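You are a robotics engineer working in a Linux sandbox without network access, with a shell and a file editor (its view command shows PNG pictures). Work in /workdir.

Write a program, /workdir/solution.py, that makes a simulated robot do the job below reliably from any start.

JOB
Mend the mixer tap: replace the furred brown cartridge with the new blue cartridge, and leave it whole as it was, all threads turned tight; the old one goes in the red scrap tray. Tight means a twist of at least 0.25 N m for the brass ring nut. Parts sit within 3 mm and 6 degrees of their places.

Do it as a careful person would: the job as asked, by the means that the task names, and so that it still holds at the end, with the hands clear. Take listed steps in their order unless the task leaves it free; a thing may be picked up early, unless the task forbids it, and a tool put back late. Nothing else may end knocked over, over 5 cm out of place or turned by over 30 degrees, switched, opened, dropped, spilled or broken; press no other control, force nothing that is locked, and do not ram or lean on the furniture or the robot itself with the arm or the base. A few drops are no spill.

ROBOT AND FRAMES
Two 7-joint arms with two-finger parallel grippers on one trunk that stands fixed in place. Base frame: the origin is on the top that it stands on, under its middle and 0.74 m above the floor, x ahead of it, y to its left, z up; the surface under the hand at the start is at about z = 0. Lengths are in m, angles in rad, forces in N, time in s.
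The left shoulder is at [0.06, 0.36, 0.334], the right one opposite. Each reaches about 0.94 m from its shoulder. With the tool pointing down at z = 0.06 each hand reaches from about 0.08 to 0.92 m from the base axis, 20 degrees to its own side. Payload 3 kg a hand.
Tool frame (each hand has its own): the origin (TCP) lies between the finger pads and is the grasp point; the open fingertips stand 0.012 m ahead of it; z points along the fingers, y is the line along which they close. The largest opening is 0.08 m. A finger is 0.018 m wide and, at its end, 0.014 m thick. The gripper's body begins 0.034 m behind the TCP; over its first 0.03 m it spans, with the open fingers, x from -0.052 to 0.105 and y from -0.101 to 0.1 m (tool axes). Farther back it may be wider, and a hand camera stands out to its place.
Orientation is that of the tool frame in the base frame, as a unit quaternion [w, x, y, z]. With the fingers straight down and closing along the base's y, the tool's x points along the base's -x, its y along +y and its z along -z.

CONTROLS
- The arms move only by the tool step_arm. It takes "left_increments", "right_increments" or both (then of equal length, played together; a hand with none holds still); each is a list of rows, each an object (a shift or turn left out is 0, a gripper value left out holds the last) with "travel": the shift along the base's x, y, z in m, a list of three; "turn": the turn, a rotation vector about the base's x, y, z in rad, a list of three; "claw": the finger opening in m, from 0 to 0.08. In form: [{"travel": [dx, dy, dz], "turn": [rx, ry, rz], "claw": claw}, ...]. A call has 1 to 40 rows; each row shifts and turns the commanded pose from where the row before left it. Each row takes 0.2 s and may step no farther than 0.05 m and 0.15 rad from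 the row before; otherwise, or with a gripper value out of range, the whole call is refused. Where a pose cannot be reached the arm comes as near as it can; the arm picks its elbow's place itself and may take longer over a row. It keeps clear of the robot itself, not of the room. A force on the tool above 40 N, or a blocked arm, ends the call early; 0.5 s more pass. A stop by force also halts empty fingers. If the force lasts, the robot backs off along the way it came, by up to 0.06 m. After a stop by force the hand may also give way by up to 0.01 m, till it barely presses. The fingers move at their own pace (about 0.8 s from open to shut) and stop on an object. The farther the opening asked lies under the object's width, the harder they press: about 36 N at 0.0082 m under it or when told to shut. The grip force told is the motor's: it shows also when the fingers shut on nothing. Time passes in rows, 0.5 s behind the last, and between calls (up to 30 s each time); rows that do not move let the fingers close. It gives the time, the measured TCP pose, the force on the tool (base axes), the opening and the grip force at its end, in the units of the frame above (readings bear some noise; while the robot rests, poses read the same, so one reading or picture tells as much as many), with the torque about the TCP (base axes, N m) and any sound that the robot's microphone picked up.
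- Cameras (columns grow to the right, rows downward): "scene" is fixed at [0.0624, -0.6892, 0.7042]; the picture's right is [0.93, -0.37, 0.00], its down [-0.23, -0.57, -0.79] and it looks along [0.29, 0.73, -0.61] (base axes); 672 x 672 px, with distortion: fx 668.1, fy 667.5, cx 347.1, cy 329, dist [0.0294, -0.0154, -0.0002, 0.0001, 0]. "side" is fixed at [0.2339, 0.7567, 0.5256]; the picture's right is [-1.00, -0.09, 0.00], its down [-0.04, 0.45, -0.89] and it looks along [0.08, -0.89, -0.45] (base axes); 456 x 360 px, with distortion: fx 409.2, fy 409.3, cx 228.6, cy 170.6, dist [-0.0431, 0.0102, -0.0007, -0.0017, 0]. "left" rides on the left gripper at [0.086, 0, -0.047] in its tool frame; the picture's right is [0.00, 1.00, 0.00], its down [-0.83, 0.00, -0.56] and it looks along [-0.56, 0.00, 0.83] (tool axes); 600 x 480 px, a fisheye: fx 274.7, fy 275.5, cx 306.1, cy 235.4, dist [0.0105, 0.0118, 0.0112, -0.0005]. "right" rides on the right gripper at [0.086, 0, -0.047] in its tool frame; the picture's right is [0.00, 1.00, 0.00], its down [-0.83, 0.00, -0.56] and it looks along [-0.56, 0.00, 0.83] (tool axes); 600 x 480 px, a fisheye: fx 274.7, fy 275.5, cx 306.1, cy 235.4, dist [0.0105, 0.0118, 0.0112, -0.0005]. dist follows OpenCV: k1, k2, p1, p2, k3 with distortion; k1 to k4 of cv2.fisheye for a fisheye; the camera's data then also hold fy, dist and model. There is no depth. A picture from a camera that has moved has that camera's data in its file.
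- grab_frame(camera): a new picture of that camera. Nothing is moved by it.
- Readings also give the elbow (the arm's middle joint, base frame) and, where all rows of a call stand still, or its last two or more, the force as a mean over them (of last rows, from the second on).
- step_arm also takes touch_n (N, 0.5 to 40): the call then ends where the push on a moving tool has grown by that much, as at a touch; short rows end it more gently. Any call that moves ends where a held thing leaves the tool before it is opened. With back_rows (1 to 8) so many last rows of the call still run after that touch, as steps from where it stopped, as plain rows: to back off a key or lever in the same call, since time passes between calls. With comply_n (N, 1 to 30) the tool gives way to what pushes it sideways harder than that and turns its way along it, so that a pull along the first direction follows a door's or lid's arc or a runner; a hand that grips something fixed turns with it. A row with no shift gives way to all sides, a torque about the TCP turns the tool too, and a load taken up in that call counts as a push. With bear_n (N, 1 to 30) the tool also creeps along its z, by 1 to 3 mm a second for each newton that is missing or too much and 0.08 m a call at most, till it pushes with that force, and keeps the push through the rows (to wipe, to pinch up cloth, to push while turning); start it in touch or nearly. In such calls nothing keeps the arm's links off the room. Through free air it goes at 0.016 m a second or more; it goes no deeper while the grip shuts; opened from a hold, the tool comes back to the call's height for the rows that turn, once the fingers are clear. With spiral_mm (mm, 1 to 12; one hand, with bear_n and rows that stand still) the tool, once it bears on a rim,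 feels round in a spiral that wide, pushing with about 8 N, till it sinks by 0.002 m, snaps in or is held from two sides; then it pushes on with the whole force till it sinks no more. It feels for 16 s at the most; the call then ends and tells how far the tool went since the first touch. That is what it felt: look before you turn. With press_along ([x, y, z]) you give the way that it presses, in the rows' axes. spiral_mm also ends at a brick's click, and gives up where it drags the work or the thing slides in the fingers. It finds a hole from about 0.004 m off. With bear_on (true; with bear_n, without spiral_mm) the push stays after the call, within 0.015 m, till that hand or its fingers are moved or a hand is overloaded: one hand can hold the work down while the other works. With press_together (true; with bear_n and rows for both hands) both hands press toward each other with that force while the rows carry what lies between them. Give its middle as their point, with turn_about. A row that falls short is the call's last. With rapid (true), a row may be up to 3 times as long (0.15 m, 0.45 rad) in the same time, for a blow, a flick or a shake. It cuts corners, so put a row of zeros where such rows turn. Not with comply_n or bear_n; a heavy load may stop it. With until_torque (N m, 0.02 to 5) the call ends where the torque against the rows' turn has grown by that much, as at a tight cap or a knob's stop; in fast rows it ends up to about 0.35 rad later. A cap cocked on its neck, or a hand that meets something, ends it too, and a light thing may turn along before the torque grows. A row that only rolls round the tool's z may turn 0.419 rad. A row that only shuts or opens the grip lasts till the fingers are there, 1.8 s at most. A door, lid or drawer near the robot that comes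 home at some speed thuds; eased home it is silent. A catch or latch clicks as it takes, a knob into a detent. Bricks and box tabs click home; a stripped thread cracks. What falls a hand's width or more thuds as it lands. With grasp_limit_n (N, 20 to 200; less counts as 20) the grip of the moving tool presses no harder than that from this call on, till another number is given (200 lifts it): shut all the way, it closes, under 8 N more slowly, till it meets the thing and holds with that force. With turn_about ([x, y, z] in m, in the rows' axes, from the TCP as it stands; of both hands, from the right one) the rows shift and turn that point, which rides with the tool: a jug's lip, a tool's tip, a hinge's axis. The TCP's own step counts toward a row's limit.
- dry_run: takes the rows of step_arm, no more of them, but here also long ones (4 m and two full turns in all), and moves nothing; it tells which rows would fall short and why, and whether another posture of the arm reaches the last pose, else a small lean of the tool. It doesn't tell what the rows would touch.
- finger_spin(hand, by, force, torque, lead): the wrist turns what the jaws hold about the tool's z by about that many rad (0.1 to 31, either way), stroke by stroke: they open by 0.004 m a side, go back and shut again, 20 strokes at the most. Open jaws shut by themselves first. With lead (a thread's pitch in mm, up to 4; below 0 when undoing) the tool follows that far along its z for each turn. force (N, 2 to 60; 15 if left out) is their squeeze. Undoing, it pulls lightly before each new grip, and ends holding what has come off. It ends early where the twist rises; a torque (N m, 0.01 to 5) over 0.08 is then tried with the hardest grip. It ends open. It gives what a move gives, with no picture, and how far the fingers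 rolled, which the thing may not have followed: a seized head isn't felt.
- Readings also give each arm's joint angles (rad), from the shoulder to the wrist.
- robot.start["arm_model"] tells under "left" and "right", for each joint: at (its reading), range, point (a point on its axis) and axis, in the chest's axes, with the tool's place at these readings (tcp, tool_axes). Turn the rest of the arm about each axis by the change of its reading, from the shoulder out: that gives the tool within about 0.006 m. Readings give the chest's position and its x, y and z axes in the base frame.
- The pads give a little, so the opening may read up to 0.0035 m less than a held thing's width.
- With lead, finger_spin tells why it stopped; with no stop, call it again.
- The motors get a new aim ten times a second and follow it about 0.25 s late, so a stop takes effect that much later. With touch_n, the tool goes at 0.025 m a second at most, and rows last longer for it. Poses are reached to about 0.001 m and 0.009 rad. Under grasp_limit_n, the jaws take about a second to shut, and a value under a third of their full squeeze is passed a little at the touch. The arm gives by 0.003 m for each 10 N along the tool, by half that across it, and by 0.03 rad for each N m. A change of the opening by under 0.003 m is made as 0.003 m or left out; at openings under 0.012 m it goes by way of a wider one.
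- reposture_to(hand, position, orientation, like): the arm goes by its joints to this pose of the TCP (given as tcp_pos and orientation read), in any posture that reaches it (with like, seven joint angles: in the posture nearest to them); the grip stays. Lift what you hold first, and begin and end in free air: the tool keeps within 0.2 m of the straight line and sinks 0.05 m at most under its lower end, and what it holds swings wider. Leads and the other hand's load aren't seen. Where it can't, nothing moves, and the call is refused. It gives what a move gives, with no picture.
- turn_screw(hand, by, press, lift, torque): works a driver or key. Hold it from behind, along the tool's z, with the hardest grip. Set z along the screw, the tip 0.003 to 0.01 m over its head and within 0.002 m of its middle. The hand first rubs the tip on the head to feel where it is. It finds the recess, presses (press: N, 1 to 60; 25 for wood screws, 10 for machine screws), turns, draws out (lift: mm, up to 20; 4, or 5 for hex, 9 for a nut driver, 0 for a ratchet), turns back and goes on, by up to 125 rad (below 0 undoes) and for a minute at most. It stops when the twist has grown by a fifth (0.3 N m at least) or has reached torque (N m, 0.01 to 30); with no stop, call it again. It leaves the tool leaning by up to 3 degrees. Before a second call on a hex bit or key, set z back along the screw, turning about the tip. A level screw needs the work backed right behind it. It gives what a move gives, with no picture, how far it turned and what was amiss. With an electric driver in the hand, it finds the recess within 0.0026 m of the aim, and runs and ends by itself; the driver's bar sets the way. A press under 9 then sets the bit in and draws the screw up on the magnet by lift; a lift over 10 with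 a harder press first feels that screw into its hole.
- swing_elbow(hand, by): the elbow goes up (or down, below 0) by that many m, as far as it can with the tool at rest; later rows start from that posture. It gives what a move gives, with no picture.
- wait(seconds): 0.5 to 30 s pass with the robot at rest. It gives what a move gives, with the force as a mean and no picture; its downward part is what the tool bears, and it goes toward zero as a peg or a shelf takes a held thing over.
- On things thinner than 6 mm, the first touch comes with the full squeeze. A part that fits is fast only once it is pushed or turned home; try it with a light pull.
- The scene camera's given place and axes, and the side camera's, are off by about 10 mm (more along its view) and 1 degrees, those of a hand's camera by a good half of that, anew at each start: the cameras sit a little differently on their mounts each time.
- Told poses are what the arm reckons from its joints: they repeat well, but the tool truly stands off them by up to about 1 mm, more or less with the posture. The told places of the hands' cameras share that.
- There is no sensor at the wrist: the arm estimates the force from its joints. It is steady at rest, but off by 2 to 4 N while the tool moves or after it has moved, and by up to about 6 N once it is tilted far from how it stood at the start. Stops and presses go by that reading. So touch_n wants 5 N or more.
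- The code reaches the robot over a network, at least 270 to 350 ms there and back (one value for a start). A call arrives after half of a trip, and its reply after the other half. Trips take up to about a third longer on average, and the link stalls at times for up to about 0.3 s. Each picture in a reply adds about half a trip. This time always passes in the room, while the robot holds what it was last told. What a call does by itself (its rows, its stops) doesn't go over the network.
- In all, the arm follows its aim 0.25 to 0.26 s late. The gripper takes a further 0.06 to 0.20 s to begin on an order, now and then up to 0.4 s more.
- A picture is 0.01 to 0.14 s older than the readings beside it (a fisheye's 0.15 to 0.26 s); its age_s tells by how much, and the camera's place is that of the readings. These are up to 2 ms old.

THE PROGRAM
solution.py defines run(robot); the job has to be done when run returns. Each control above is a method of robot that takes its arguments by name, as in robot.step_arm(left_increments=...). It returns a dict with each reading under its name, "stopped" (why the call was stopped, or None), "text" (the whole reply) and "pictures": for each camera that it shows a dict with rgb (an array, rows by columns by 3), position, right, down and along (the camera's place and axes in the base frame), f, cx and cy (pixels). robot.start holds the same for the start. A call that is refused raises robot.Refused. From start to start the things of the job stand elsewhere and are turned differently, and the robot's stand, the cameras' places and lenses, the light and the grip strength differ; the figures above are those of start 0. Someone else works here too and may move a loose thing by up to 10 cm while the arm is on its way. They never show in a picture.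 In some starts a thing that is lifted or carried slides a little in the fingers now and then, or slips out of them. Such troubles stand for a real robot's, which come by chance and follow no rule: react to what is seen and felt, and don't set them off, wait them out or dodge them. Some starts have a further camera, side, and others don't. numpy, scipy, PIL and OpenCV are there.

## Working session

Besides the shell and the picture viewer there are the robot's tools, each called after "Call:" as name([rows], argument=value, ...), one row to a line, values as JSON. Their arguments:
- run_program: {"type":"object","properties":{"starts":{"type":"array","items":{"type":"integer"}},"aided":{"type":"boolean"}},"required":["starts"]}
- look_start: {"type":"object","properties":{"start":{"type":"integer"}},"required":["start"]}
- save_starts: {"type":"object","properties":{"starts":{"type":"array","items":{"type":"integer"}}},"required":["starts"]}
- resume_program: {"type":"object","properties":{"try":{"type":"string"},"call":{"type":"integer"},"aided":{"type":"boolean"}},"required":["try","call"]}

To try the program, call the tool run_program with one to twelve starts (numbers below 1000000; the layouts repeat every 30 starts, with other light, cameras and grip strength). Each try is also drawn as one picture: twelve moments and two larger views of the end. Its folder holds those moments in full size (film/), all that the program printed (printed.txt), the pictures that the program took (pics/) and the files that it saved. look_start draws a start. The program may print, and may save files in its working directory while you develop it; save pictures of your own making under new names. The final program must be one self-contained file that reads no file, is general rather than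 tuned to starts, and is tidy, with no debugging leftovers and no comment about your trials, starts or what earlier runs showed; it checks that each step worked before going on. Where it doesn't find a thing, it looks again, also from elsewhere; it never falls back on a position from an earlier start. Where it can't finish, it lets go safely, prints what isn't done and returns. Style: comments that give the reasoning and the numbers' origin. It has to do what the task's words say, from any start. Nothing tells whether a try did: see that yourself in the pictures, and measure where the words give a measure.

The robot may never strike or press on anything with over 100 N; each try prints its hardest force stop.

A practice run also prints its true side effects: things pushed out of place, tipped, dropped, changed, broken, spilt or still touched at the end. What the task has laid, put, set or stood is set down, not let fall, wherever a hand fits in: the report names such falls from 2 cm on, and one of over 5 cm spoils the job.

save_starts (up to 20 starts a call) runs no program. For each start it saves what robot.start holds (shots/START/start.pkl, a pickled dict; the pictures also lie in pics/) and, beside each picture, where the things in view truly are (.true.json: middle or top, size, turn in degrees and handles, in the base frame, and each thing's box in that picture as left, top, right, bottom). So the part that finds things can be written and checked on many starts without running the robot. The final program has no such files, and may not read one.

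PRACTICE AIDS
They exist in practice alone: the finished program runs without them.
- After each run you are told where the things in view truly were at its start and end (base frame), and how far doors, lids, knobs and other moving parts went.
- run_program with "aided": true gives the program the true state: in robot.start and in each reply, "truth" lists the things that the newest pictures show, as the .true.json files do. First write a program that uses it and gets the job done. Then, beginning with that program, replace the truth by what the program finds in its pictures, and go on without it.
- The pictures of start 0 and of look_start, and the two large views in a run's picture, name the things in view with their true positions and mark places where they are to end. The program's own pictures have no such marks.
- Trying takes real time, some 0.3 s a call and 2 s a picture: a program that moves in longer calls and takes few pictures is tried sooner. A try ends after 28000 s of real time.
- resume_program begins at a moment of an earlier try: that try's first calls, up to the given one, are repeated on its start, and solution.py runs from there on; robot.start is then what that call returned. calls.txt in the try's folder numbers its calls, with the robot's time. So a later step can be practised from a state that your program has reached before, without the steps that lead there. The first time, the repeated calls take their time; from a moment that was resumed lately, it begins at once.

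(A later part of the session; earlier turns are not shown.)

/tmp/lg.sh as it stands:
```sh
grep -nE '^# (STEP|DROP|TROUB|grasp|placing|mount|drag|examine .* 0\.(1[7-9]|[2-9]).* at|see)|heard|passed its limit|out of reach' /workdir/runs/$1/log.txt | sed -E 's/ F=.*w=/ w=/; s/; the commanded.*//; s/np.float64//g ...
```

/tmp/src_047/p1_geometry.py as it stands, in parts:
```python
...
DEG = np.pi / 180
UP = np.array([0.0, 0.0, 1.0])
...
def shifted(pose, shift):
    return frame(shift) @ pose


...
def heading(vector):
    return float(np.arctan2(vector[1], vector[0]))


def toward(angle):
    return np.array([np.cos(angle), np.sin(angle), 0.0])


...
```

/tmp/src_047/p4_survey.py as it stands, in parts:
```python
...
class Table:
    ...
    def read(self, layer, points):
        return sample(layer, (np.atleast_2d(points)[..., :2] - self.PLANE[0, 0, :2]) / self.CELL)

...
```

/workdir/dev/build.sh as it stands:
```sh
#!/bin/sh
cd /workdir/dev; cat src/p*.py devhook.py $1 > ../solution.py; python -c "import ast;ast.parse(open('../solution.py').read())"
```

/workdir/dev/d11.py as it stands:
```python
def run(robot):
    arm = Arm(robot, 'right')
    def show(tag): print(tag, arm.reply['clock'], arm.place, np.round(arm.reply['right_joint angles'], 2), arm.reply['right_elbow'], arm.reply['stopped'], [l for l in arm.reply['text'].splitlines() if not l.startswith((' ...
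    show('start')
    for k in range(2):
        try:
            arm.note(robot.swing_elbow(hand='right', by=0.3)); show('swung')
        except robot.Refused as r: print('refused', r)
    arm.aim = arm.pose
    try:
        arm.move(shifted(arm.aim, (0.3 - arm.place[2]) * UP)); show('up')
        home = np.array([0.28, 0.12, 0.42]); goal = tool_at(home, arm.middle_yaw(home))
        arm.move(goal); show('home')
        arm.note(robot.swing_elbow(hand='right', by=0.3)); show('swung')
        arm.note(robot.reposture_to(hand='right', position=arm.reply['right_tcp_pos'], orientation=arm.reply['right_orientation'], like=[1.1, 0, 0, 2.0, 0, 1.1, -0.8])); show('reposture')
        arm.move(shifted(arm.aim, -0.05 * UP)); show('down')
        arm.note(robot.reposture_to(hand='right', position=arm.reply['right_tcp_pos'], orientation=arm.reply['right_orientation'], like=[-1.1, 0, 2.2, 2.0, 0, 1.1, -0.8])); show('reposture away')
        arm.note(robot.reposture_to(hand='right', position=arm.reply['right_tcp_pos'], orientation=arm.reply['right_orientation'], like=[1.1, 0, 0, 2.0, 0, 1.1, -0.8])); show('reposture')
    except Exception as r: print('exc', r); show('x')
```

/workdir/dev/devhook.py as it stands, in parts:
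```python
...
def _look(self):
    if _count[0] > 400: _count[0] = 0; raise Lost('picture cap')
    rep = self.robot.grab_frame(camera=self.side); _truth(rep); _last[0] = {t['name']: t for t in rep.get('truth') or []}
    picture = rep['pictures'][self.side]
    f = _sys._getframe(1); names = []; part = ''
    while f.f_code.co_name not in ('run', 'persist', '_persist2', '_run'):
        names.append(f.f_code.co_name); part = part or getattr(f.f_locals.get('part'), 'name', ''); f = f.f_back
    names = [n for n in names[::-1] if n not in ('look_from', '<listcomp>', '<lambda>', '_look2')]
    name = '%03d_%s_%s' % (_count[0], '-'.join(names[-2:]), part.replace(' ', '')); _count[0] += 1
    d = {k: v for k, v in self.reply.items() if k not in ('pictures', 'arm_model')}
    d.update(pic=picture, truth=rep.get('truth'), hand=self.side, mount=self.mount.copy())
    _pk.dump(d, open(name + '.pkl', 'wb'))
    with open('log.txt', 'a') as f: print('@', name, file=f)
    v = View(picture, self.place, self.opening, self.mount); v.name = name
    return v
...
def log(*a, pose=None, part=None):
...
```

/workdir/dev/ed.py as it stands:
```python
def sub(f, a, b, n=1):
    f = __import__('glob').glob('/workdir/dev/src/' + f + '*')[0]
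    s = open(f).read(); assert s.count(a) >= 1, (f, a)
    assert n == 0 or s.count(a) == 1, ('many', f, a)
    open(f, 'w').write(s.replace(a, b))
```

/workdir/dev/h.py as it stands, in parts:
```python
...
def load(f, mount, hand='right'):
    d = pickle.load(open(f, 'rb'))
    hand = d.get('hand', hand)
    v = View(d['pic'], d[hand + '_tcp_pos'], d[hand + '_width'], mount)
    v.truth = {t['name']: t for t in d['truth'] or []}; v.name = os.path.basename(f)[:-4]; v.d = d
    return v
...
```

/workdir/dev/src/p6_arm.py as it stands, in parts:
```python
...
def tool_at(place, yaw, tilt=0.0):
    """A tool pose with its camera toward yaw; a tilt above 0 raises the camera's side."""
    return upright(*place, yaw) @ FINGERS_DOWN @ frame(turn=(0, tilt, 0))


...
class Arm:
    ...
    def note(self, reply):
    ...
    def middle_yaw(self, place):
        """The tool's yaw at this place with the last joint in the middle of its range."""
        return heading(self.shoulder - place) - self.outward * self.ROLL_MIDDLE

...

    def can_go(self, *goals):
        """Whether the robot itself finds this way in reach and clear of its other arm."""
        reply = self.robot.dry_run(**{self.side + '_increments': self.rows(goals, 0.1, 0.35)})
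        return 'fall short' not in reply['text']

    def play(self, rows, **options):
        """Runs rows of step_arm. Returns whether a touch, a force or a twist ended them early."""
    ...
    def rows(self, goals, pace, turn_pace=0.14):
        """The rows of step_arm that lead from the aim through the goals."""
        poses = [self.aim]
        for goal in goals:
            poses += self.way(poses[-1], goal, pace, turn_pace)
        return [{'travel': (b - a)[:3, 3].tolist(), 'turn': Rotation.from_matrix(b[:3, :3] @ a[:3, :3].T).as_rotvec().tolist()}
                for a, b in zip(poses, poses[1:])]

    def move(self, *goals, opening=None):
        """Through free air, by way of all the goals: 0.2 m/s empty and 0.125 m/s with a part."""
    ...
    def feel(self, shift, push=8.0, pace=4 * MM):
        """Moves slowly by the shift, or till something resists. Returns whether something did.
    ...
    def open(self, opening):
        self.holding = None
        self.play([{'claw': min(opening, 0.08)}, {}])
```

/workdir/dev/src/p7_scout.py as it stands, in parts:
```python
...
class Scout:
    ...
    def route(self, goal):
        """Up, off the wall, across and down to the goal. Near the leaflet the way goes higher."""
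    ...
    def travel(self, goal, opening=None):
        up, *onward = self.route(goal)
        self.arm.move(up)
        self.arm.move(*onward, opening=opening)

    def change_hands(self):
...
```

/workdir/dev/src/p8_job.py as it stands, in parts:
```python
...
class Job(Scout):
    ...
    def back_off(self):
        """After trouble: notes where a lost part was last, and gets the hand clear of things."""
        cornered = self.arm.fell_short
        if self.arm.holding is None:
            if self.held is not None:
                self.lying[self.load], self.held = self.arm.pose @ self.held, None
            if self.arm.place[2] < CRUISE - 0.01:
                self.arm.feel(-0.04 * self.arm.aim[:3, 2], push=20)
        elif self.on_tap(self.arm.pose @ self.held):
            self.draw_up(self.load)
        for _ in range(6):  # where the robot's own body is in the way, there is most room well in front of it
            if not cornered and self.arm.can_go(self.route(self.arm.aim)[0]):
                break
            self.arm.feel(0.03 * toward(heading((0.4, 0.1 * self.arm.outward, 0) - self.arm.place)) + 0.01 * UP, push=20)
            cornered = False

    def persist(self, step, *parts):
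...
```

Call:
resume_program(try="047_start168", call=513, aided=true)

```text
start 168: the program ran to its end; ended at 997 s after 3 calls; force stops 0; side effects: tap nut is still touched; picture: runs/048_start168/film.png
truly, at the start (base frame, m): spare mixer tap middle [0.26, -0.02, 0.069], turned -63.0 degrees; blue cartridge middle [0.246, 0.225, 0.039], turned -90.0 degrees; chrome dome middle [0.235, 0.028, 0.143], turned -63.0 degrees; chrome lever middle [0.252, -0.006, 0.18], turned -63.0 degrees; tap scrap top [0.264, -0.307, 0.004], turned -76.0 degrees; mixer tap leaflet middle [0.531, 0.218, 0.133], turned -89.0 degrees; white spares tray middle [0.248, 0.225, 0.007], turned -90.0 degrees
truly, at the end (base frame, m): spare mixer tap middle [0.261, -0.02, 0.069], turned -63.0 degrees; blue cartridge middle [0.236, 0.028, 0.147], turned -63.0 degrees; brass ring nut middle [0.379, -0.419, 0.084], turned -72.0 degrees; chrome dome middle [0.475, -0.389, 0.023], turned 60.0 degrees; chrome lever middle [0.41, -0.209, 0.008], turned 180.0 degrees; furred brown cartridge middle [0.287, -0.303, 0.039], turned -60.0 degrees; tap scrap top [0.264, -0.307, 0.004], turned -76.0 degrees; red scrap tray middle [0.264, -0.307, 0.013], turned -76.0 degrees; folded teal t-shirt middle [0.083, 0.771, 0.03], turned -89.0 degrees; folded teal t-shirt middle [0.089, 0.776, 0.01], turned -91.0 degrees
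start 993.9 [ 0.3792 -0.4195  0.0922] [ 1.11 -1.04 -1.67  2.82 -1.47  1.04  0.74] [0.0111, -0.6449, 0.486] None ["right hand out of reach, approached as far as the arm can: row 1 (row 1: the arm would meet the robot's body; short by 0.003 m and 0.0 rad)", "right joints allow a turn about the tool's z of: [0.349, -4.363]"]
swung 995.0 [ 0.3792 -0.4195  0.0922] [ 1.11 -1.04 -1.67  2.82 -1.47  1.04  0.74] [0.0111, -0.6449, 0.486] None ['right hand out of reach, approached as far as the arm can: row 1']
swung 996.1 [ 0.3792 -0.4194  0.0922] [ 1.11 -1.04 -1.67  2.82 -1.47  1.04  0.74] [0.0111, -0.6449, 0.486] None ['right hand out of reach, approached as far as the arm can: row 1']
exc a pose was out of reach
x 997.1 [ 0.3792 -0.4195  0.0922] [ 1.11 -1.04 -1.67  2.82 -1.47  1.04  0.74] [0.0111, -0.6449, 0.486] None ["right hand out of reach, approached as far as the arm can: row 1 (row 1: the arm would meet the robot's body; short by 0.035 m and 0.0 rad)", "right joints allow a turn about the tool's z of: [0.349, -4.363]"]
```

```bash
cd /workdir/dev; python - <<'EOF'
s=open('d11.py').read()
s=s.replace("""    for k in range(2):
        try:
            arm.note(robot.swing_elbow(hand='right', by=0.3)); show('swung')
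        except robot.Refused as r: print('refused', r)
""","""    for name, d in dict(down=(0,0,-.02), out=(.03,-.005,0), outup=(.03,-.005,.01), left=(0,.03,0), right=(0,-.03,0), back=(-.03,0,0), far=(.1,0,.15)).items():
        print(name, robot.dry_run(right_increments=[{'travel': list(d)}])['text'][:400])
    arm.move(shifted(arm.aim, (0.03, 0, 0))); show('out')
    for k in range(2):
        try:
            arm.note(robot.swing_elbow(hand='right', by=0.3)); show('swung')
        except robot.Refused as r: print('refused', r)
""")
open('d11.py','w').write(s)
EOF
sh build.sh d11.py
```

```text
(no output)
```

Call:
resume_program(try="047_start168", call=513, aided=true)

```text
start 168: the program ran to its end; ended at 1012 s after 16 calls; force stops 0; side effects: tap nut is still touched; picture: runs/049_start168/film.png
truly, at the start (base frame, m): spare mixer tap middle [0.26, -0.02, 0.069], turned -63.0 degrees; blue cartridge middle [0.246, 0.225, 0.039], turned -90.0 degrees; chrome dome middle [0.235, 0.028, 0.143], turned -63.0 degrees; chrome lever middle [0.252, -0.006, 0.18], turned -63.0 degrees; tap scrap top [0.264, -0.307, 0.004], turned -76.0 degrees; mixer tap leaflet middle [0.531, 0.218, 0.133], turned -89.0 degrees; white spares tray middle [0.248, 0.225, 0.007], turned -90.0 degrees
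truly, at the end (base frame, m): spare mixer tap middle [0.261, -0.02, 0.069], turned -63.0 degrees; blue cartridge middle [0.236, 0.028, 0.147], turned -63.0 degrees; brass ring nut middle [0.28, 0.12, 0.361], turned 38.0 degrees; chrome dome middle [0.475, -0.389, 0.023], turned 60.0 degrees; chrome lever middle [0.41, -0.209, 0.008], turned 180.0 degrees; furred brown cartridge middle [0.287, -0.303, 0.039], turned -60.0 degrees; tap scrap top [0.264, -0.307, 0.004], turned -76.0 degrees; white spares tray middle [0.248, 0.225, 0.007], turned -90.0 degrees; mixer tap leaflet middle [0.531, 0.218, 0.133], turned -89.0 degrees; folded teal t-shirt middle [0.083, 0.771, 0.03], turned -89.0 degrees; folded teal t-shirt middle [0.089, 0.776, 0.01], turned -91.0 degrees
start 993.9 [ 0.3792 -0.4195  0.0922] [ 1.11 -1.04 -1.67  2.82 -1.47  1.04  0.74] [0.0111, -0.6449, 0.486] None ["right hand out of reach, approached as far as the arm can: row 1 (row 1: the arm would meet the robot's body; short by 0.003 m and 0.0 rad)", "right joints allow a turn about the tool's z of: [0.349, -4.363]"]
down every row is in reach
out every row is in reach
outup every row is in reach
left right hand would fall short: row 1 (row 1: the arm would meet the robot's body; short by 0.03 m and 0.0 rad; another posture of the arm reaches the last pose)
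right every row is in reach
back right hand would fall short: row 1 (row 1: the arm would meet the robot's body; short by 0.03 m and 0.0 rad; another posture of the arm reaches the last pose)
far every row is in reach
out 997.2 [ 0.4095 -0.4189  0.0926] [ 1.23 -1.04 -1.69  2.73 -1.44  1.04  0.74] [0.0431, -0.6491, 0.4841] None ["right joints allow a turn about the tool's z of: [2.094, -4.363]"]
swung 999.7 [ 0.4098 -0.4192  0.0925] [ 1.56 -0.09 -1.81  2.85 -0.31  0.28  0.05] [0.14, -0.4081, 0.647] None ['right hand out of reach, approached as far as the arm can: row 1']
swung 1000.9 [ 0.4098 -0.4195  0.0925] [ 1.56 -0.09 -1.81  2.85 -0.32  0.28  0.05] [0.1401, -0.4092, 0.647] None ['right hand out of reach, approached as far as the arm can: row 1']
up 1003.5 [ 0.4096 -0.4204  0.3006] [ 0.66 -0.79 -0.78  2.67 -0.57  1.16  0.31] [-0.0502, -0.5179, 0.5982] None ["right joints allow a turn about the tool's z of: [3.142, -4.363]"]
home 1007.5 [0.2796 0.1208 0.4195] [ 1.65 -0.12 -0.49  1.96 -0.05  1.28 -0.74] [0.096, -0.3218, 0.6561] None ["right joints allow a turn about the tool's z of: [2.793, -2.967]"]
swung 1008.6 [0.2799 0.1203 0.4197] [ 1.65 -0.12 -0.49  1.96 -0.05  1.28 -0.74] [0.0961, -0.3231, 0.657] None ['right hand out of reach, approached as far as the arm can: row 1']
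reposture 1010.6 [0.2799 0.1198 0.4193] [ 1.12 -0.11  0.02  1.97  0.    1.28 -0.78] [0.079, -0.316, 0.657] None []
down 1011.8 [0.2798 0.1206 0.3697] [ 1.11 -0.09  0.03  2.07  0.    1.15 -0.78] [0.082, -0.31, 0.6559] None ["right joints allow a turn about the tool's z of: [2.793, -2.793]"]
exc it found no way there; nothing moved
x 1011.8 [0.2798 0.1206 0.3697] [ 1.11 -0.09  0.03  2.07  0.    1.15 -0.78] [0.082, -0.31, 0.6559] None ["right joints allow a turn about the tool's z of: [2.793, -2.793]"]
```

```bash
cd /workdir/dev; python - <<'EOF'
import pickle,numpy as np
d=pickle.load(open('/workdir/shots/0/start.pkl','rb'))
for s in ('left','right'):
    m=d['arm_model'][s]; print(s, m['range'][-1], np.round(m['axis'],2).tolist())
from ed import sub
sub('p6', """    def can_go(self, *goals):""", """    def is_wound_up(self):
        \"\"\"Trip by trip, the robot turns joints 1 and 3 against each other, till one is at its end or the elbow hangs.\"\"\"
        return abs(self.reply[self.side + '_joint angles'][2]) > 1.3

    def unwind(self):
        \"\"\"Takes the plain posture, with the elbow on top. The tool may swing on the way, so it needs free air.\"\"\"
        plain = [-self.outward * heading(self.place - self.shoulder), 0, 0, 2.0, 0, 1.3, -self.ROLL_MIDDLE]
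        with contextlib.suppress(self.robot.Refused):
            self.note(self.robot.reposture_to(hand=self.side, position=self.reply[self.side + '_tcp_pos'],
                                              orientation=self.reply[self.side + '_orientation'], like=plain))
        self.aim = self.pose

    def raise_elbow(self):
        with contextlib.suppress(self.robot.Refused):
            self.note(self.robot.swing_elbow(hand=self.side, by=0.3))

    def can_go(self, *goals):""")
sub('p7', """        up, *onward = self.route(goal)
        self.arm.move(up)
        self.arm.move(*onward, opening=opening)
""", """        self.arm.move(self.route(goal)[0])
        if self.arm.holding is None and self.arm.is_wound_up():
            self.straighten_arm()
        self.arm.move(*self.route(goal)[1:], opening=opening)

    def straighten_arm(self):
        \"\"\"Unwinds the arm high over the tap, where the upper arm stands upright so that the tool hardly swings.\"\"\"
        place = np.array([0.32, -0.04 * self.arm.outward, 0.42])
        log('unwind from', np.round(self.arm.reply[self.arm.side + '_joint angles'], 2))
        self.arm.play(self.arm.rows(self.route(tool_at(place, self.arm.middle_yaw(place))), 0.04))
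        if np.linalg.norm(self.arm.place - place) < 0.1:  # a joint may be at its end a little short of there
            log('unwind at', np.round(self.arm.reply[self.arm.side + '_joint angles'], 2))
            self.arm.unwind()
            log('unwound', np.round(self.arm.reply[self.arm.side + '_joint angles'], 2))
""")
sub('p8', """            self.arm.feel(0.03 * toward(heading((0.4, 0.1 * self.arm.outward, 0) - self.arm.place)) + 0.01 * UP, push=20)
            cornered = False
""", """            front = heading((0.4, 0.1 * self.arm.outward, 0) - self.arm.place)
            steps = [0.03 * toward(front + turn * DEG) + 0.01 * UP for turn in sorted(range(-135, 181, 45), key=abs)]
            self.arm.feel(next((step for step in steps if self.arm.can_go(shifted(self.arm.aim, step))), steps[0]), push=20)
            self.arm.raise_elbow()
            cornered = False
        self.arm.raise_elbow()
""")
EOF
sed -n 1,12p src/p1*.py
```

```text
left [-3.64774, 2.07694] [[0.0, 0.0, -1.0], [0.13, 0.99, 0.0], [0.35, -0.05, -0.94], [0.27, 0.96, 0.05], [-0.93, 0.24, 0.29], [0.25, 0.97, -0.0], [-0.0, 0.0, 1.0]]
right [-3.64774, 2.07694] [[0.0, 0.0, 1.0], [-0.26, 0.97, 0.0], [-0.33, -0.09, 0.94], [-0.42, 0.91, -0.06], [0.85, 0.37, -0.37], [-0.4, 0.92, 0.0], [-0.0, 0.0, -1.0]]
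import collections
import contextlib
import itertools

import cv2
import numpy as np
from scipy.optimize import least_squares
from scipy.spatial.transform import Rotation

MM = 0.001
DEG = np.pi / 180
UP = np.array([0.0, 0.0, 1.0])
```

```bash
cd /workdir/dev; python - <<'EOF'
from ed import sub
sub('p8', """            self.arm.raise_elbow()
            cornered = False
        self.arm.raise_elbow()
""", """            cornered = False
""")
sub('p8', """there is most room well in front of it
""", """there is most room well in front of it
            self.arm.raise_elbow()
""")
sub('p6', "def move(self, *goals, opening=None):", "def move(self, *goals, opening=None, slack=0.02):")
sub('p6', "goals[-1][:3, 3]) > 0.02:", "goals[-1][:3, 3]) > slack:")
sub('p7', """        self.arm.play(self.arm.rows(self.route(tool_at(place, self.arm.middle_yaw(place))), 0.04))
        if np.linalg.norm(self.arm.place - place) < 0.1:  # a joint may be at its end a little short of there
            log('unwind at', np.round(self.arm.reply[self.arm.side + '_joint angles'], 2))
            self.arm.unwind()
            log('unwound', np.round(self.arm.reply[self.arm.side + '_joint angles'], 2))
""", """        self.arm.move(*self.route(tool_at(place, self.arm.middle_yaw(place))), slack=0.15)
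        log('unwind at', np.round(self.arm.reply[self.arm.side + '_joint angles'], 2))
        self.arm.unwind()
        log('unwound', np.round(self.arm.reply[self.arm.side + '_joint angles'], 2))
""")
EOF
sh build.sh d8.py
```

```text
(no output)
```

Call:
run_program(starts=[168,169,109,183,184,185], aided=true)

```text
start 168: the program ran to its end; ended at 1719 s after 786 calls; force stops 0; side effects: none; picture: runs/050_start168/film.png
truly, at the start (base frame, m): spare mixer tap middle [0.26, -0.02, 0.069], turned -63.0 degrees; blue cartridge middle [0.246, 0.225, 0.039], turned -90.0 degrees; chrome dome middle [0.235, 0.028, 0.143], turned -63.0 degrees; chrome lever middle [0.252, -0.006, 0.18], turned -63.0 degrees; tap scrap top [0.264, -0.307, 0.004], turned -76.0 degrees; mixer tap leaflet middle [0.531, 0.218, 0.133], turned -89.0 degrees; white spares tray middle [0.248, 0.225, 0.007], turned -90.0 degrees
truly, at the end (base frame, m): spare mixer tap middle [0.26, -0.02, 0.069], turned -63.0 degrees; blue cartridge middle [0.234, 0.028, 0.147], turned -63.0 degrees; chrome dome middle [0.235, 0.028, 0.143], turned -40.0 degrees; chrome lever middle [0.252, -0.005, 0.18], turned -63.0 degrees; furred brown cartridge middle [0.289, -0.3, 0.039], turned 169.0 degrees; tap scrap top [0.263, -0.307, 0.004], turned -75.0 degrees; red scrap tray middle [0.263, -0.307, 0.013], turned -75.0 degrees; wooden linen tray middle [0.408, 0.815, 0.015], turned -90.0 degrees
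Setback: the part slipped out of the fingers.
Setback: the part slipped out of the fingers.
Setback: the part slipped out of the fingers.
Setback: the part slipped out of the fingers.
The tap is mended.

start 169: the program ran to its end; ended at 1685 s after 805 calls; force stops 0; side effects: none; picture: runs/050_start169/film.png
truly, at the start (base frame, m): spare mixer tap middle [0.259, 0.052, 0.069], turned -118.0 degrees; blue cartridge middle [0.296, 0.275, 0.039], turned -90.0 degrees; chrome dome middle [0.284, 0.101, 0.143], turned -118.0 degrees; chrome lever middle [0.266, 0.067, 0.18], turned -118.0 degrees; tap scrap top [0.308, -0.231, 0.004], turned -74.0 degrees; mixer tap leaflet middle [0.539, 0.187, 0.133], turned -95.0 degrees
truly, at the end (base frame, m): spare mixer tap middle [0.259, 0.052, 0.069], turned -118.0 degrees; blue cartridge middle [0.284, 0.101, 0.147], turned -118.0 degrees; chrome dome middle [0.284, 0.101, 0.143], turned 93.0 degrees; chrome lever middle [0.267, 0.067, 0.18], turned -118.0 degrees; furred brown cartridge middle [0.308, -0.23, 0.039], turned -159.0 degrees; tap scrap top [0.308, -0.231, 0.004], turned -74.0 degrees; red scrap tray middle [0.308, -0.231, 0.013], turned -74.0 degrees; folded teal t-shirt middle [0.133, 0.821, 0.03], turned -89.0 degrees; folded teal t-shirt middle [0.139, 0.826, 0.01], turned -91.0 degrees
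Setback: the part slipped out of the fingers.
Setback: the part slipped out of the fingers.
Setback: the part slipped out of the fingers.
The tap is mended.

start 109: the program ran to its end; ended at 1501 s after 715 calls; force stops 0; side effects: none; picture: runs/050_start109/film.png
truly, at the start (base frame, m): spare mixer tap middle [0.259, 0.052, 0.069], turned -118.0 degrees; blue cartridge middle [0.296, 0.275, 0.039], turned -90.0 degrees; chrome dome middle [0.284, 0.101, 0.143], turned -118.0 degrees; chrome lever middle [0.266, 0.067, 0.18], turned -118.0 degrees; tap scrap top [0.308, -0.231, 0.004], turned -74.0 degrees
truly, at the end (base frame, m): spare mixer tap middle [0.259, 0.052, 0.069], turned -118.0 degrees; blue cartridge middle [0.283, 0.102, 0.147], turned -118.0 degrees; chrome dome middle [0.284, 0.101, 0.143], turned -176.0 degrees; chrome lever middle [0.267, 0.067, 0.18], turned -118.0 degrees; furred brown cartridge middle [0.308, -0.23, 0.039], turned -122.0 degrees; tap scrap top [0.308, -0.231, 0.004], turned -74.0 degrees; red scrap tray middle [0.308, -0.231, 0.013], turned -74.0 degrees; folded teal t-shirt middle [0.133, 0.821, 0.03], turned -89.0 degrees; folded teal t-shirt middle [0.139, 0.826, 0.01], turned -91.0 degrees
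Setback: the part slipped out of the fingers.
Setback: the part slipped out of the fingers.
Setback: the part slipped out of the fingers.
Setback: the part slipped out of the fingers.
Setback: the ring nut is no longer where it was.
The tap is mended.

start 183: the program ran to its end; ended at 1126 s after 584 calls; force stops 0; side effects: none; picture: runs/050_start183/film.png
truly, at the start (base frame, m): spare mixer tap middle [0.32, -0.04, 0.069], turned -102.0 degrees; blue cartridge middle [0.346, 0.225, 0.039], turned -90.0 degrees; chrome dome middle [0.331, 0.013, 0.143], turned -102.0 degrees; chrome lever middle [0.323, -0.024, 0.18], turned -102.0 degrees; tap scrap top [0.358, -0.287, 0.004], turned -125.0 degrees; mixer tap leaflet middle [0.588, 0.159, 0.133], turned -100.0 degrees; red scrap tray middle [0.358, -0.287, 0.013], turned -125.0 degrees
truly, at the end (base frame, m): spare mixer tap middle [0.32, -0.04, 0.069], turned -102.0 degrees; blue cartridge middle [0.33, 0.014, 0.147], turned -101.0 degrees; chrome dome middle [0.331, 0.013, 0.143], turned -81.0 degrees; chrome lever middle [0.323, -0.024, 0.18], turned -101.0 degrees; furred brown cartridge middle [0.355, -0.288, 0.039], turned -90.0 degrees; tap scrap top [0.358, -0.287, 0.004], turned -125.0 degrees; red scrap tray middle [0.358, -0.287, 0.013], turned -125.0 degrees; folded teal t-shirt middle [0.183, 0.771, 0.03], turned -89.0 degrees; folded teal t-shirt middle [0.189, 0.777, 0.01], turned -91.0 degrees
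Setback: the part slipped out of the fingers.
Setback: the part slipped out of the fingers.
Setback: the part slipped out of the fingers.
Setback: the part slipped out of the fingers.
The tap is mended.

start 184: the program ran to its end; ended at 2332 s after 622 calls; force stops 0; side effects: none; picture: runs/050_start184/film.png
truly, at the start (base frame, m): spare mixer tap middle [0.38, 0.012, 0.069], turned -79.0 degrees; blue cartridge middle [0.346, 0.225, 0.039], turned -90.0 degrees; chrome dome middle [0.37, 0.066, 0.143], turned -79.0 degrees; chrome lever middle [0.377, 0.028, 0.18], turned -79.0 degrees; tap scrap top [0.362, -0.266, 0.004], turned -96.0 degrees; mixer tap leaflet middle [0.613, 0.21, 0.133], turned -85.0 degrees; red scrap tray middle [0.362, -0.266, 0.013], turned -96.0 degrees
truly, at the end (base frame, m): spare mixer tap middle [0.38, 0.012, 0.069], turned -79.0 degrees; blue cartridge middle [0.346, 0.225, 0.039], turned -90.0 degrees; brass ring nut middle [0.37, 0.066, 0.142], turned -79.0 degrees; chrome dome middle [0.37, 0.066, 0.143], turned -79.0 degrees; chrome lever middle [0.408, 0.015, 0.069], turned 165.0 degrees; furred brown cartridge middle [0.368, 0.065, 0.147], turned -79.0 degrees; tap scrap top [0.362, -0.266, 0.004], turned -96.0 degrees; red scrap tray middle [0.362, -0.266, 0.013], turned -96.0 degrees; folded teal t-shirt middle [0.183, 0.771, 0.03], turned -89.0 degrees; folded teal t-shirt middle [0.189, 0.776, 0.01], turned -91.0 degrees
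Setback: the part slipped out of the fingers.
Setback: the fingers shut to 37 mm, which is not the width of the part.
Giving up: picture cap. Not done: take off the lever; take off the dome; unscrew the ring nut; put the old cartridge in the red tray; fit the new cartridge; screw the ring nut tight; fit the dome; fit the lever; see that the old cartridge is still in the tray.

start 185: the program ran to its end; ended at 1082 s after 576 calls; force stops 0; side effects: none; picture: runs/050_start185/film.png
truly, at the start (base frame, m): spare mixer tap middle [0.279, 0.046, 0.069], turned -107.0 degrees; blue cartridge middle [0.246, 0.275, 0.039], turned -90.0 degrees; chrome dome middle [0.295, 0.098, 0.143], turned -107.0 degrees; chrome lever middle [0.284, 0.061, 0.18], turned -107.0 degrees; tap scrap top [0.317, -0.225, 0.004], turned -116.0 degrees; mixer tap leaflet middle [0.517, 0.246, 0.133], turned -93.0 degrees; red scrap tray middle [0.317, -0.225, 0.013], turned -116.0 degrees
truly, at the end (base frame, m): spare mixer tap middle [0.279, 0.046, 0.069], turned -107.0 degrees; blue cartridge middle [0.294, 0.098, 0.147], turned -107.0 degrees; chrome dome middle [0.295, 0.098, 0.143], turned 136.0 degrees; chrome lever middle [0.284, 0.061, 0.18], turned -107.0 degrees; furred brown cartridge middle [0.318, -0.229, 0.039], turned 32.0 degrees; tap scrap top [0.317, -0.225, 0.004], turned -116.0 degrees; red scrap tray middle [0.317, -0.225, 0.013], turned -116.0 degrees; wooden linen tray middle [0.408, 0.865, 0.015], turned -90.0 degrees
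Setback: the part slipped out of the fingers.
Setback: the part slipped out of the fingers.
Setback: a pose was out of reach.
Setback: the part slipped out of the fingers.
The tap is mended.
```

```bash
cd /workdir/dev; rm -rf /tmp/src_050; cp -r src /tmp/src_050; grep -h "unw" /workdir/runs/050_start{168,169,185}/log.txt | head -40; for s in 168 169 109 183 184 185; do echo $s $(grep -c unwound /workdir/runs/050_start$s/log.txt) $(grep -c "^\[.*out of reach.*(row" /workdir/runs/050_start$s/log.txt); done; grep -B4 -A3 "TROUBLE a pose" /workdir/runs/050_start185/log.txt | cut -c1-260; sh /tmp/lg.sh 050_start184 200 | head -40
```

```text
# unwind from [ 2.05  0.56 -1.5   2.27 -0.06  1.44 -0.94]
# unwind at [ 2.65  0.86 -2.05  2.07  0.73  1.56 -1.38]
# unwound [ 0.97 -0.26  0.02  2.13  0.    1.28 -0.79]
# unwind from [ 1.88  0.38 -1.88  2.38  0.72  1.4  -2.7 ]
# unwind at [ 2.49  1.1  -2.07  2.05  0.92  1.74 -1.52]
# unwound [ 0.98 -0.26  0.01  2.13  0.01  1.27 -0.8 ]
# unwind from [ 2.39 -0.76 -1.31  2.44 -0.84  1.11 -1.7 ]
# unwind at [ 2.12 -0.5  -0.94  2.12 -0.42  1.35 -0.44]
# unwound [ 0.98 -0.26  0.02  2.13  0.    1.27 -0.78]
# unwind from [-1.5   0.98  1.43  2.09 -0.13  1.64  1.04]
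# unwind at [-0.71  0.79  2.06  2.08 -0.68  1.52 -0.23]
# unwound [ 0.96 -0.26  0.03  2.13  0.    1.28 -0.79]
# unwind from [ 2.13  0.87 -1.37  2.65  0.8  -0.15 -2.66]
# unwind at [ 2.57  0.97 -2.05  2.06  0.82  1.64 -1.44]
# unwound [ 0.99 -0.26  0.    2.13  0.    1.28 -0.79]
# unwind from [ 1.9  -0.74 -1.42  2.34 -0.83  1.11 -1.05]
# unwind at [ 2.12 -0.5  -0.94  2.11 -0.41  1.36 -0.46]
# unwound [ 0.98 -0.26  0.02  2.13  0.    1.27 -0.79]
# unwind from [-2.4   0.72  2.57  3.   -1.11  0.52  1.12]
# unwind at [-1.1   0.45  2.25  2.12 -0.35  1.34 -0.49]
# unwound [ 0.96 -0.26  0.03  2.13  0.    1.27 -0.78]
# unwind from [-0.88 -0.74  1.89  1.81  0.76  1.18 -1.33]
# unwind at [-0.34 -0.67  1.05  2.1   0.58  1.44 -1.26]
# unwound [ 0.04 -0.56  0.76  2.11  0.42  1.39 -1.13]
168 3 0
169 2 0
109 3 0
183 1 0
184 2 1
185 3 2
@ 049_park-set_down_dome
# see dome 0.3 at [ 0.436 -0.31   0.023] tilt 0 ERR [1.1 0.9 0. ]  truetilt 0
# STEP lay_aside ring nut
[550.8] r p=[ 0.4101 -0.3103  0.1719] yaw=-179.6 lean=[ -0.3 -28. ] F=[-0.9  0.3 -0.6] Tz=0.12 w=0.0780 g=0 j7=1.51 right hand out of reach, approached as far as the arm can: row 3 (row 3: the arm would meet the robot's body; short by 0.039 m and 0.0 rad)
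# TROUBLE a pose was out of reach
[553.9] r p=[ 0.398  -0.3106  0.1949] yaw=-179.6 lean=[ -0.3 -28. ] F=[ 0.  -0.1 -0.9] Tz=0.23 w=0.0780 g=0 j7=1.18 right hand out of reach, approached as far as the arm can: row 9 (row 9: the arm would meet the robot's body; short by 0.004 m and 0.0 rad)
[555.0] r p=[ 0.398  -0.3106  0.1949] yaw=-179.6 lean=[ -0.3 -28. ] F=[ 0.  -0.2 -0.9] Tz=0.24 w=0.0780 g=0 j7=1.18 right hand out of reach, approached as far as the arm can: row 1
[557.7] r p=[ 0.3977 -0.2811  0.205 ] yaw=-179.8 lean=[ -0.4 -28. ] F=[-0.6 -1.9 -1.7] Tz=0.24 w=0.0780 g=0 j7=1.22 
3:# STEP prepare new cartridge
30:# mount right [-4.1148  2.2279  3.2889 -7.3142 -3.53   -8.3528]
49:# examine new cartridge 4 0.38 at [0.347 0.224 0.039] tilt 1 ERR [ 0.7 -0.8 -0.5] dyaw -2.0 truetilt 0
51:# STEP lay_aside lever
61:[101.2] r p=[0.3698 0.0641 0.2054] yaw=-79.1 lean=[0.2 0. ] w=0.0313 g=32 j7=-0.74 heard: pop
63:# placing [ 0.53 -0.2   0.  ] lean 0
67:# DROP lever
69:# TROUBLE the part slipped out of the fingers
71:[112.8] r p=[ 0.4451 -0.0592  0.2549] yaw=-133.5 lean=[-0.   0.1] w=0.0000 g=22 j7=-0.18 right hand out of reach, approached as far as the arm can: row 1
141:# examine lever 4 0.22 at [0.409 0.013 0.069] tilt 35 ERR [ 0.8 -1.3 -0.5] dyaw 0.2 truetilt 36
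143:# grasp right ((0.054), False) skew 23
147:# see lever 0.25 at [0.406 0.015 0.069] tilt 35 ERR [-1.5  1.2 -0.5] dyaw -2.2 truetilt 36
152:# TROUBLE the fingers shut to 37 mm, which is not the width of the part
154:[391.0] r p=[ 0.4619 -0.0031  0.093 ] yaw=-19.3 lean=[10.  28.5] w=0.0538 g=0 j7=-2.54 right hand out of reach, approached as far as the arm can: row 1
321:# examine lever 1 0.18 at [0.663 0.011 0.01 ] tilt 98 ERR [255.3  -4.3 -58.6] dyaw 20.4 truetilt 36
517:# examine lever 1 0.17 at [-0.055  0.286  0.011] tilt 177 ERR [-463.   271.2  -58.3] dyaw 101.4 truetilt 36
519:[2006.8] r p=[0.0789 0.0221 0.2502] yaw=-166.3 lean=[-0.1 -0. ] w=0.0798 g=0 j7=1.44 right hand out of reach, approached as far as the arm can: row 4 (row 4: the arm would meet the robot's body; s
594:[2329.9] r p=[ 0.368  -0.391   0.1496] yaw=-125.0 lean=[-0.2 -0.2] w=0.0798 g=0 j7=-0.79 right hand out of reach, approached as far as the arm can: row 1
```

View /workdir/runs/050_start184/film.png

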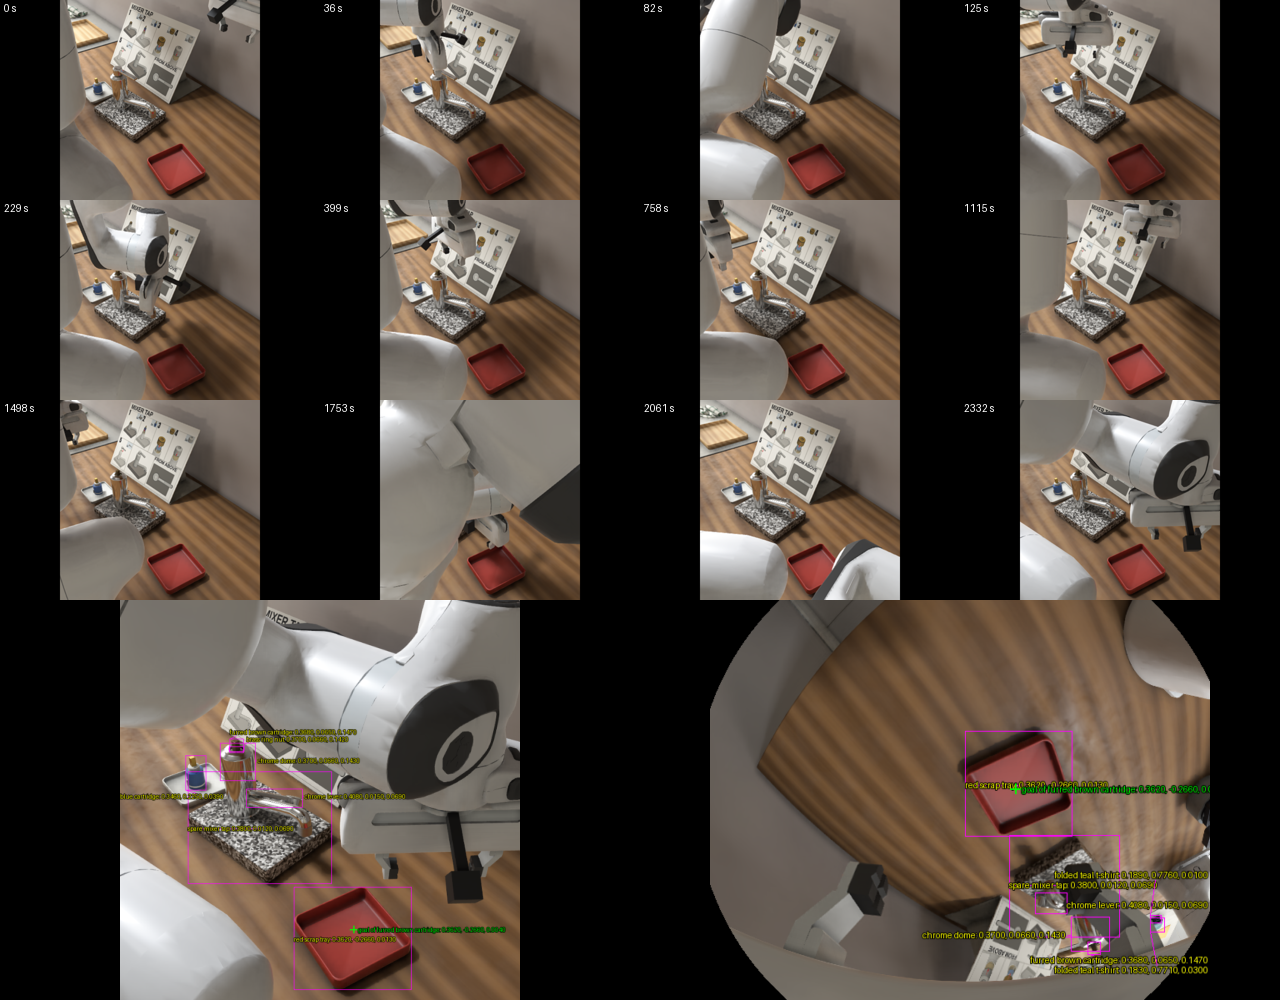

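```bash
cd /workdir/dev; sed -n 69,200p /workdir/runs/050_start184/log.txt | grep "^#" | cut -c1-220; sed -n 143,156p /workdir/runs/050_start184/log.txt | cut -c1-200; cat src/p5*.py
```

```text
# TROUBLE the part slipped out of the fingers
# odd 0.04 0.0
# examine lever 4 0.04 at [0.367 0.11  0.167] tilt 14 ERR [-40.6  95.6  98.1] dyaw -70.4 truetilt 36
# candidates lever [(0.08, [0.412, -0.087, 0.008]), (0.12, [0.421, -0.096, 0.012]), (0.1, [0.433, 0.046, 0.043]), (0.09, [0.418, 0.018, 0.043])]
# candidates lever [(0.15, [0.372, -0.08, 0.039]), (0.18, [0.372, -0.078, 0.044]), (0.13, [0.434, 0.049, 0.044]), (0.15, [0.43, -0.035, 0.044])]
# candidates lever [(0.06, [0.375, -0.084, 0.004]), (0.02, [0.402, -0.081, 0.043]), (0.02, [0.356, -0.057, 0.045]), (0.06, [0.371, -0.079, 0.037])]
# odd 0.06 0.06 at [ 0.372 -0.059  0.06 ] tilt 92 ERR [-35.7 -72.9  -9. ] dyaw 16.2 truetilt 36
# examine lever 4 0.06 at [ 0.371 -0.079  0.037] tilt 178 ERR [-37.3 -93.4 -31.9] dyaw 28.3 truetilt 36
# candidates lever [(0.03, [0.408, -0.044, 0.041]), (0.03, [0.404, -0.011, 0.046]), (0.04, [0.424, -0.032, 0.046]), (0.05, [0.43, -0.037, 0.044])]
# odd 0.05 0.06 at [ 0.422 -0.032  0.063] tilt 140 ERR [ 14.3 -45.6  -5.9] dyaw -34.5 truetilt 36
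# examine lever 4 0.06 at [ 0.422 -0.032  0.063] tilt 140 ERR [ 14.3 -45.6  -5.9] dyaw -34.5 truetilt 36
# candidates lever [(0.05, [0.413, 0.016, 0.04]), (0.05, [0.429, 0.032, 0.047]), (0.03, [0.412, 0.07, 0.046]), (0.05, [0.434, 0.072, 0.04])]
# odd 0.05 0.22 at [0.409 0.013 0.069] tilt 35 ERR [ 0.8 -1.3 -0.5] dyaw 0.2 truetilt 36
# examine lever 4 0.22 at [0.409 0.013 0.069] tilt 35 ERR [ 0.8 -1.3 -0.5] dyaw 0.2 truetilt 36
# cheapest (np.float64(18.57), 'tilt', -30)
# grasp right (np.float64(0.054), False) skew 23
# see lever 0.25 at [0.406 0.015 0.069] tilt 35 ERR [-1.5  1.2 -0.5] dyaw -2.2 truetilt 36
# TROUBLE the fingers shut to 37 mm, which is not the width of the part
# candidates lever [(0.09, [0.41, 0.047, 0.04]), (0.12, [0.434, 0.047, 0.046]), (0.14, [0.434, 0.067, 0.042]), (0.1, [0.415, 0.034, 0.044])]
# candidates lever [(0.03, [0.449, 0.04, 0.036]), (0.06, [0.422, 0.089, 0.045]), (0.03, [0.423, 0.069, 0.046]), (0.05, [0.441, 0.044, 0.041])]
# odd 0.06 0.04 at [0.4   0.039 0.055] tilt 91 ERR [ -8.3  23.7 -14.2] dyaw 66.7 truetilt 36
# examine lever 4 0.06 at [0.422 0.089 0.045] tilt 88 ERR [ 13.9  73.9 -23.7] dyaw -71.8 truetilt 36
# candidates lever [(0.15, [0.348, 0.176, 0.009]), (0.08, [0.377, 0.003, 0.045]), (0.11, [0.443, 0.029, 0.043]), (0.19, [0.323, 0.055, 0.044])]
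# candidates lever [(0.04, [0.323, 0.041, 0.038]), (0.05, [0.315, 0.046, 0.042]), (0.03, [0.345, 0.045, 0.046]), (0.04, [0.319, 0.037, 0.043])]
# odd 0.05 0.05 at [0.338 0.046 0.071] tilt 86 ERR [-69.7  31.3   2.1] dyaw 164.9 truetilt 36
# examine lever 4 0.05 at [0.315 0.046 0.042] tilt 90 ERR [-93.4  30.7 -26.6] dyaw 110.7 truetilt 36
# grasp right (np.float64(0.054), False) skew 23
[376.0] r p=[0.4424 0.1018 0.2497] yaw=27.5 lean=[ 0.  -0.1] F=[1.  0.1 0.1] Tz=0.04 w=0.0798 g=0 j7=-2.72 
[379.6] r p=[ 0.4704 -0.0038  0.1034] yaw=-16.8 lean=[ 8.8 28.9] F=[0.2 1.  1.8] Tz=0.07 w=0.0538 g=0 j7=-2.55 
@ 033_pick_up-come_up_to_lever
# see lever 0.25 at [0.406 0.015 0.069] tilt 35 ERR [-1.5  1.2 -0.5] dyaw -2.2 truetilt 36
[381.1] r p=[ 0.4599 -0.0013  0.0891] yaw=-19.3 lean=[10.  28.4] F=[0.2 1.  1.1] Tz=0.06 w=0.0538 g=0 j7=-2.53 
[383.7] r p=[0.4434 0.0041 0.0585] yaw=-19.3 lean=[ 9.9 28.5] F=[-0.4  1.5  1.3] Tz=0.11 w=0.0538 g=0 j7=-2.56 
[385.5] r p=[0.4436 0.0042 0.0587] yaw=-19.3 lean=[10.  28.5] F=[-0.1  1.9  1.3] Tz=0.11 w=0.0368 g=33 j7=-2.56 
[386.9] r p=[0.4436 0.0041 0.0586] yaw=-19.3 lean=[ 9.9 28.5] F=[-0.5  1.5  1.2] Tz=0.11 w=0.0538 g=0 j7=-2.56 
# TROUBLE the fingers shut to 37 mm, which is not the width of the part
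[389.9] r p=[ 0.4619 -0.0032  0.0931] yaw=-19.3 lean=[ 9.9 28.5] F=[-0.3  1.   1.7] Tz=-0.19 w=0.0538 g=0 j7=-2.54 
[391.0] r p=[ 0.4619 -0.0031  0.093 ] yaw=-19.3 lean=[10.  28.5] F=[-0.4  1.   1.7] Tz=-0.18 w=0.0538 g=0 j7=-2.54 right hand out of reach, approached as far as the arm can: row 1
[393.2] r p=[ 0.4618 -0.003   0.2491] yaw=-19.3 lean=[10.  28.4] F=[ 0.  -0.3  1.8] Tz=0.03 w=0.0538 g=0 j7=-2.40 
[399.0] r p=[0.4073 0.014  0.2488] yaw=179.9 lean=[0.  0.1] F=[0.  1.1 1. ] Tz=-0.10 w=0.0798 g=0 j7=0.82 
# --------------------------------------------------------------------------------------------
# Finding the parts
# --------------------------------------------------------------------------------------------

TILE = 0.06  # over this distance a part's outline only shifts in the picture


def spread(*spans):
    """All sums of steps; each span is (a direction, from, to, step), the last three in mm."""
    shifts = np.zeros((1, 3))
    for way, low, high, step in spans:
        steps = np.arange(low, high + step / 2, step)[:, None] * MM * np.array(way)
        shifts = (shifts[:, None] + steps).reshape(-1, 3)
    return shifts


def level_spread(reach, step):
    return spread(((1, 0, 0), -reach, reach, step), ((0, 1, 0), -reach, reach, step))


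def best_guesses(view, part, trials, behind, count):
    """The best few of the trials, each a pose and the shifts to try on it."""
    found = []
    for pose, shifts in trials:
        scores = scan(view, part.shape, pose, shifts, behind)
        found.append((scores.max(), frame(shifts[scores.argmax()]) @ pose))
    return [pose for _, pose in sorted(found, key=lambda guess: -guess[0])[:count]]


def best_fit(views, part, guesses, freedom, axes=None, behind=()):
    """The best of the guesses once each is refined, and its agreement; that is 0 if it has sunk into the table."""
    fits = [refine(views, part.shape, guess, freedom, axes, reach=3, behind=behind) for guess in guesses]
    fits = [(pose, agreement * (part.lowest(pose) > -5 * MM)) for pose, agreement in fits]
    return max(fits, key=lambda fit: fit[1], default=(None, 0.0))


def looks_round(part, pose):
    return abs(pose[2, 2]) > 0.99 and part.key is None


def all_round(part, rests):
    """These rests in all the turns about the vertical that look different."""
    yaws = np.arange(0, 360, 5 if part is LEVER else 10) * DEG
    return [upright(0, 0, 0, yaw) @ rest for rest in rests for yaw in yaws[:1 if looks_round(part, rest) else None]]


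def resting_trials(part, rests, around, reach, tap, allowed):
    """Every way to lie in these rests, on the table or the slab, where allowed(points) holds."""
    shifts = level_spread(TILE / MM / 2, 2)
    tiles = np.arange(-round(reach / TILE), round(reach / TILE) + 1) * TILE
    for tile in grid(around[0] + tiles, around[1] + tiles, 0).reshape(-1, 3):
        on_slab = SLAB.contains(carry(inverse(tap), tile + shifts + 0.01 * UP))
        free = allowed(tile + shifts)
        for height, where in ((0.0, free & ~on_slab), (SLAB_TOP, free & on_slab)):
            for pose in all_round(part, rests) if where.any() else ():
                yield shifted(pose, tile + height * UP - carry(pose, part.middle) * (1, 1, 0)), shifts[where]


def seated_trials(part, tap):
    """Every way to sit on the tap: home, part of the way in, or cocked on its mouth."""
    shifts = spread(((1, 0, 0), -6, 6, 2), ((0, 1, 0), -6, 6, 2), (UP, 0, (part.mouth - part.seat) / MM + 4, 2))
    leans = [np.zeros(3)] + [12 * DEG * toward(way) for way in np.arange(0, 360, 60) * DEG]
    for yaw in [0.0] if part.key is None else np.arange(0, 360, 6) * DEG:
        for lean in leans:
            yield tap @ frame(part.seat * UP, lean) @ upright(0, 0, 0, yaw), shifts


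def tumbled_trials(part, tap):
    """Every way to lie across the tap's mouth (at 0.138 m) or to hang from its stem (0.182 m)."""
    shifts = level_spread(24, 2)
    poses = [] if part is LEVER else all_round(part, part.rests + part.leans)  # the lever can't balance there
    for pose, height in itertools.product(poses, np.arange(0.145, 0.2, 0.01)):
        yield shifted(pose, tap[:3, 3] + height * UP - carry(pose, part.middle)), shifts


def at_best_distance(views, view, part, pose, behind):
    """One view tells the direction to a part; the others tell how far along that line it is."""
    ray = carry(pose, part.middle) - view.eye()
    shifts = spread((ray / np.linalg.norm(ray), -14, 14, 1))
    return shifted(pose, shifts[sum(scan(other, part.shape, pose, shifts, behind) for other in views).argmax()])


def find_near(view, part, pose, behind, drag=8):
    """Pose and agreement of a part that is thought to rest at this pose, within drag mm."""
    middle = carry(pose, part.middle)
    yaws = (0,) if looks_round(part, pose) else (-8, -4, 0, 4, 8)
    trials = [(turned(pose, yaw * DEG * UP, middle), level_spread(drag, 1)) for yaw in yaws]
    freedom = (3 * MM, 3 * MM, 0, 0, 0, 0.05 * (len(yaws) > 1))  # one view tells height and lean too poorly
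    return best_fit([view], part, best_guesses(view, part, trials, behind, 2), freedom, behind=behind)


def find_held(view, part, held):
    """Pose (tool frame) and agreement of a held part. It can slide and turn only between the pads."""
    x, y, z = view.tool[:3, :3].T
    pose, freedom = view.tool @ held, (2 * MM, 1 * MM, 2 * MM, 0.015, 0.04, 0.04)
    trials = [(turned(pose @ upright(0, 0, 0, yaw * DEG), pitch * DEG * y, view.tool[:3, 3]),
               spread((x, -8, 8, 1), (z, -6, 10, 1)))
              for pitch in range(-18, 19, 3) for yaw in ((0,) if part.key is None else (-12, -6, 0, 6, 12))]
    same = best_fit([view], part, [pose], freedom, view.tool[:3, :3])
    slid = best_fit([view], part, best_guesses(view, part, trials, (), 4), freedom, view.tool[:3, :3])
    pose, agreement = slid if slid[1] > 1.08 * same[1] else same  # a slide has to be plain to see
    return inverse(view.tool) @ pose, agreement


def blueness(view, points, grey):
    """Blue over red as a logarithm, against the grey stone's: about 1 on the new cartridge."""
    pixels = view.pixels(points)
    return (grey.sum() - sample(view.tints.sum(2), pixels)) * sample(view.clear, pixels)


def right_colour(views, part, pose, grey):
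    """The two cartridges differ only in colour: the blue one reads 0.3 and more, the brown -0.2."""
    blue = max(np.percentile(blueness(view, carry(pose, 0.7 * part.points), grey), 70) for view in views)
    return (blue > 0.2) == (part is NEW) or part not in (OLD, NEW)


def lug_shows(views, pose):
    """The agreement of the lug's edges: about 0.4 if it is there, 0 if not, None if no view faces it."""
    facing = [view for view in views if abs(heading(carry(inverse(pose), view.eye()))) < 50 * DEG]
    return max((view.agreement(*view.outline(LUG, pose @ upright(0, 0, 0, yaw))[1:]).mean()
                for view in facing for yaw in np.arange(-6, 7, 2) * DEG), default=None)


def blue_spots(view, grey):
    """Middles of the deep blue patches, largest first, if they were at the cartridge's height."""
    plane = grid(np.arange(0.05, 0.8, 2 * MM), np.arange(-0.7, 0.6, 2 * MM), 0.03)
    blue = (blueness(view, plane, grey) > 0.6).astype(np.uint8)
    _, _, stats, middles = cv2.connectedComponentsWithStats(cv2.dilate(blue, np.ones((5, 5))))
    areas = stats[:, cv2.CC_STAT_AREA] * (2 * MM) ** 2
    return [plane[0, 0] + 2 * MM * np.array([*middles[i], 0]) for i in np.argsort(-areas) if 7e-4 < areas[i] < 6e-3]
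```

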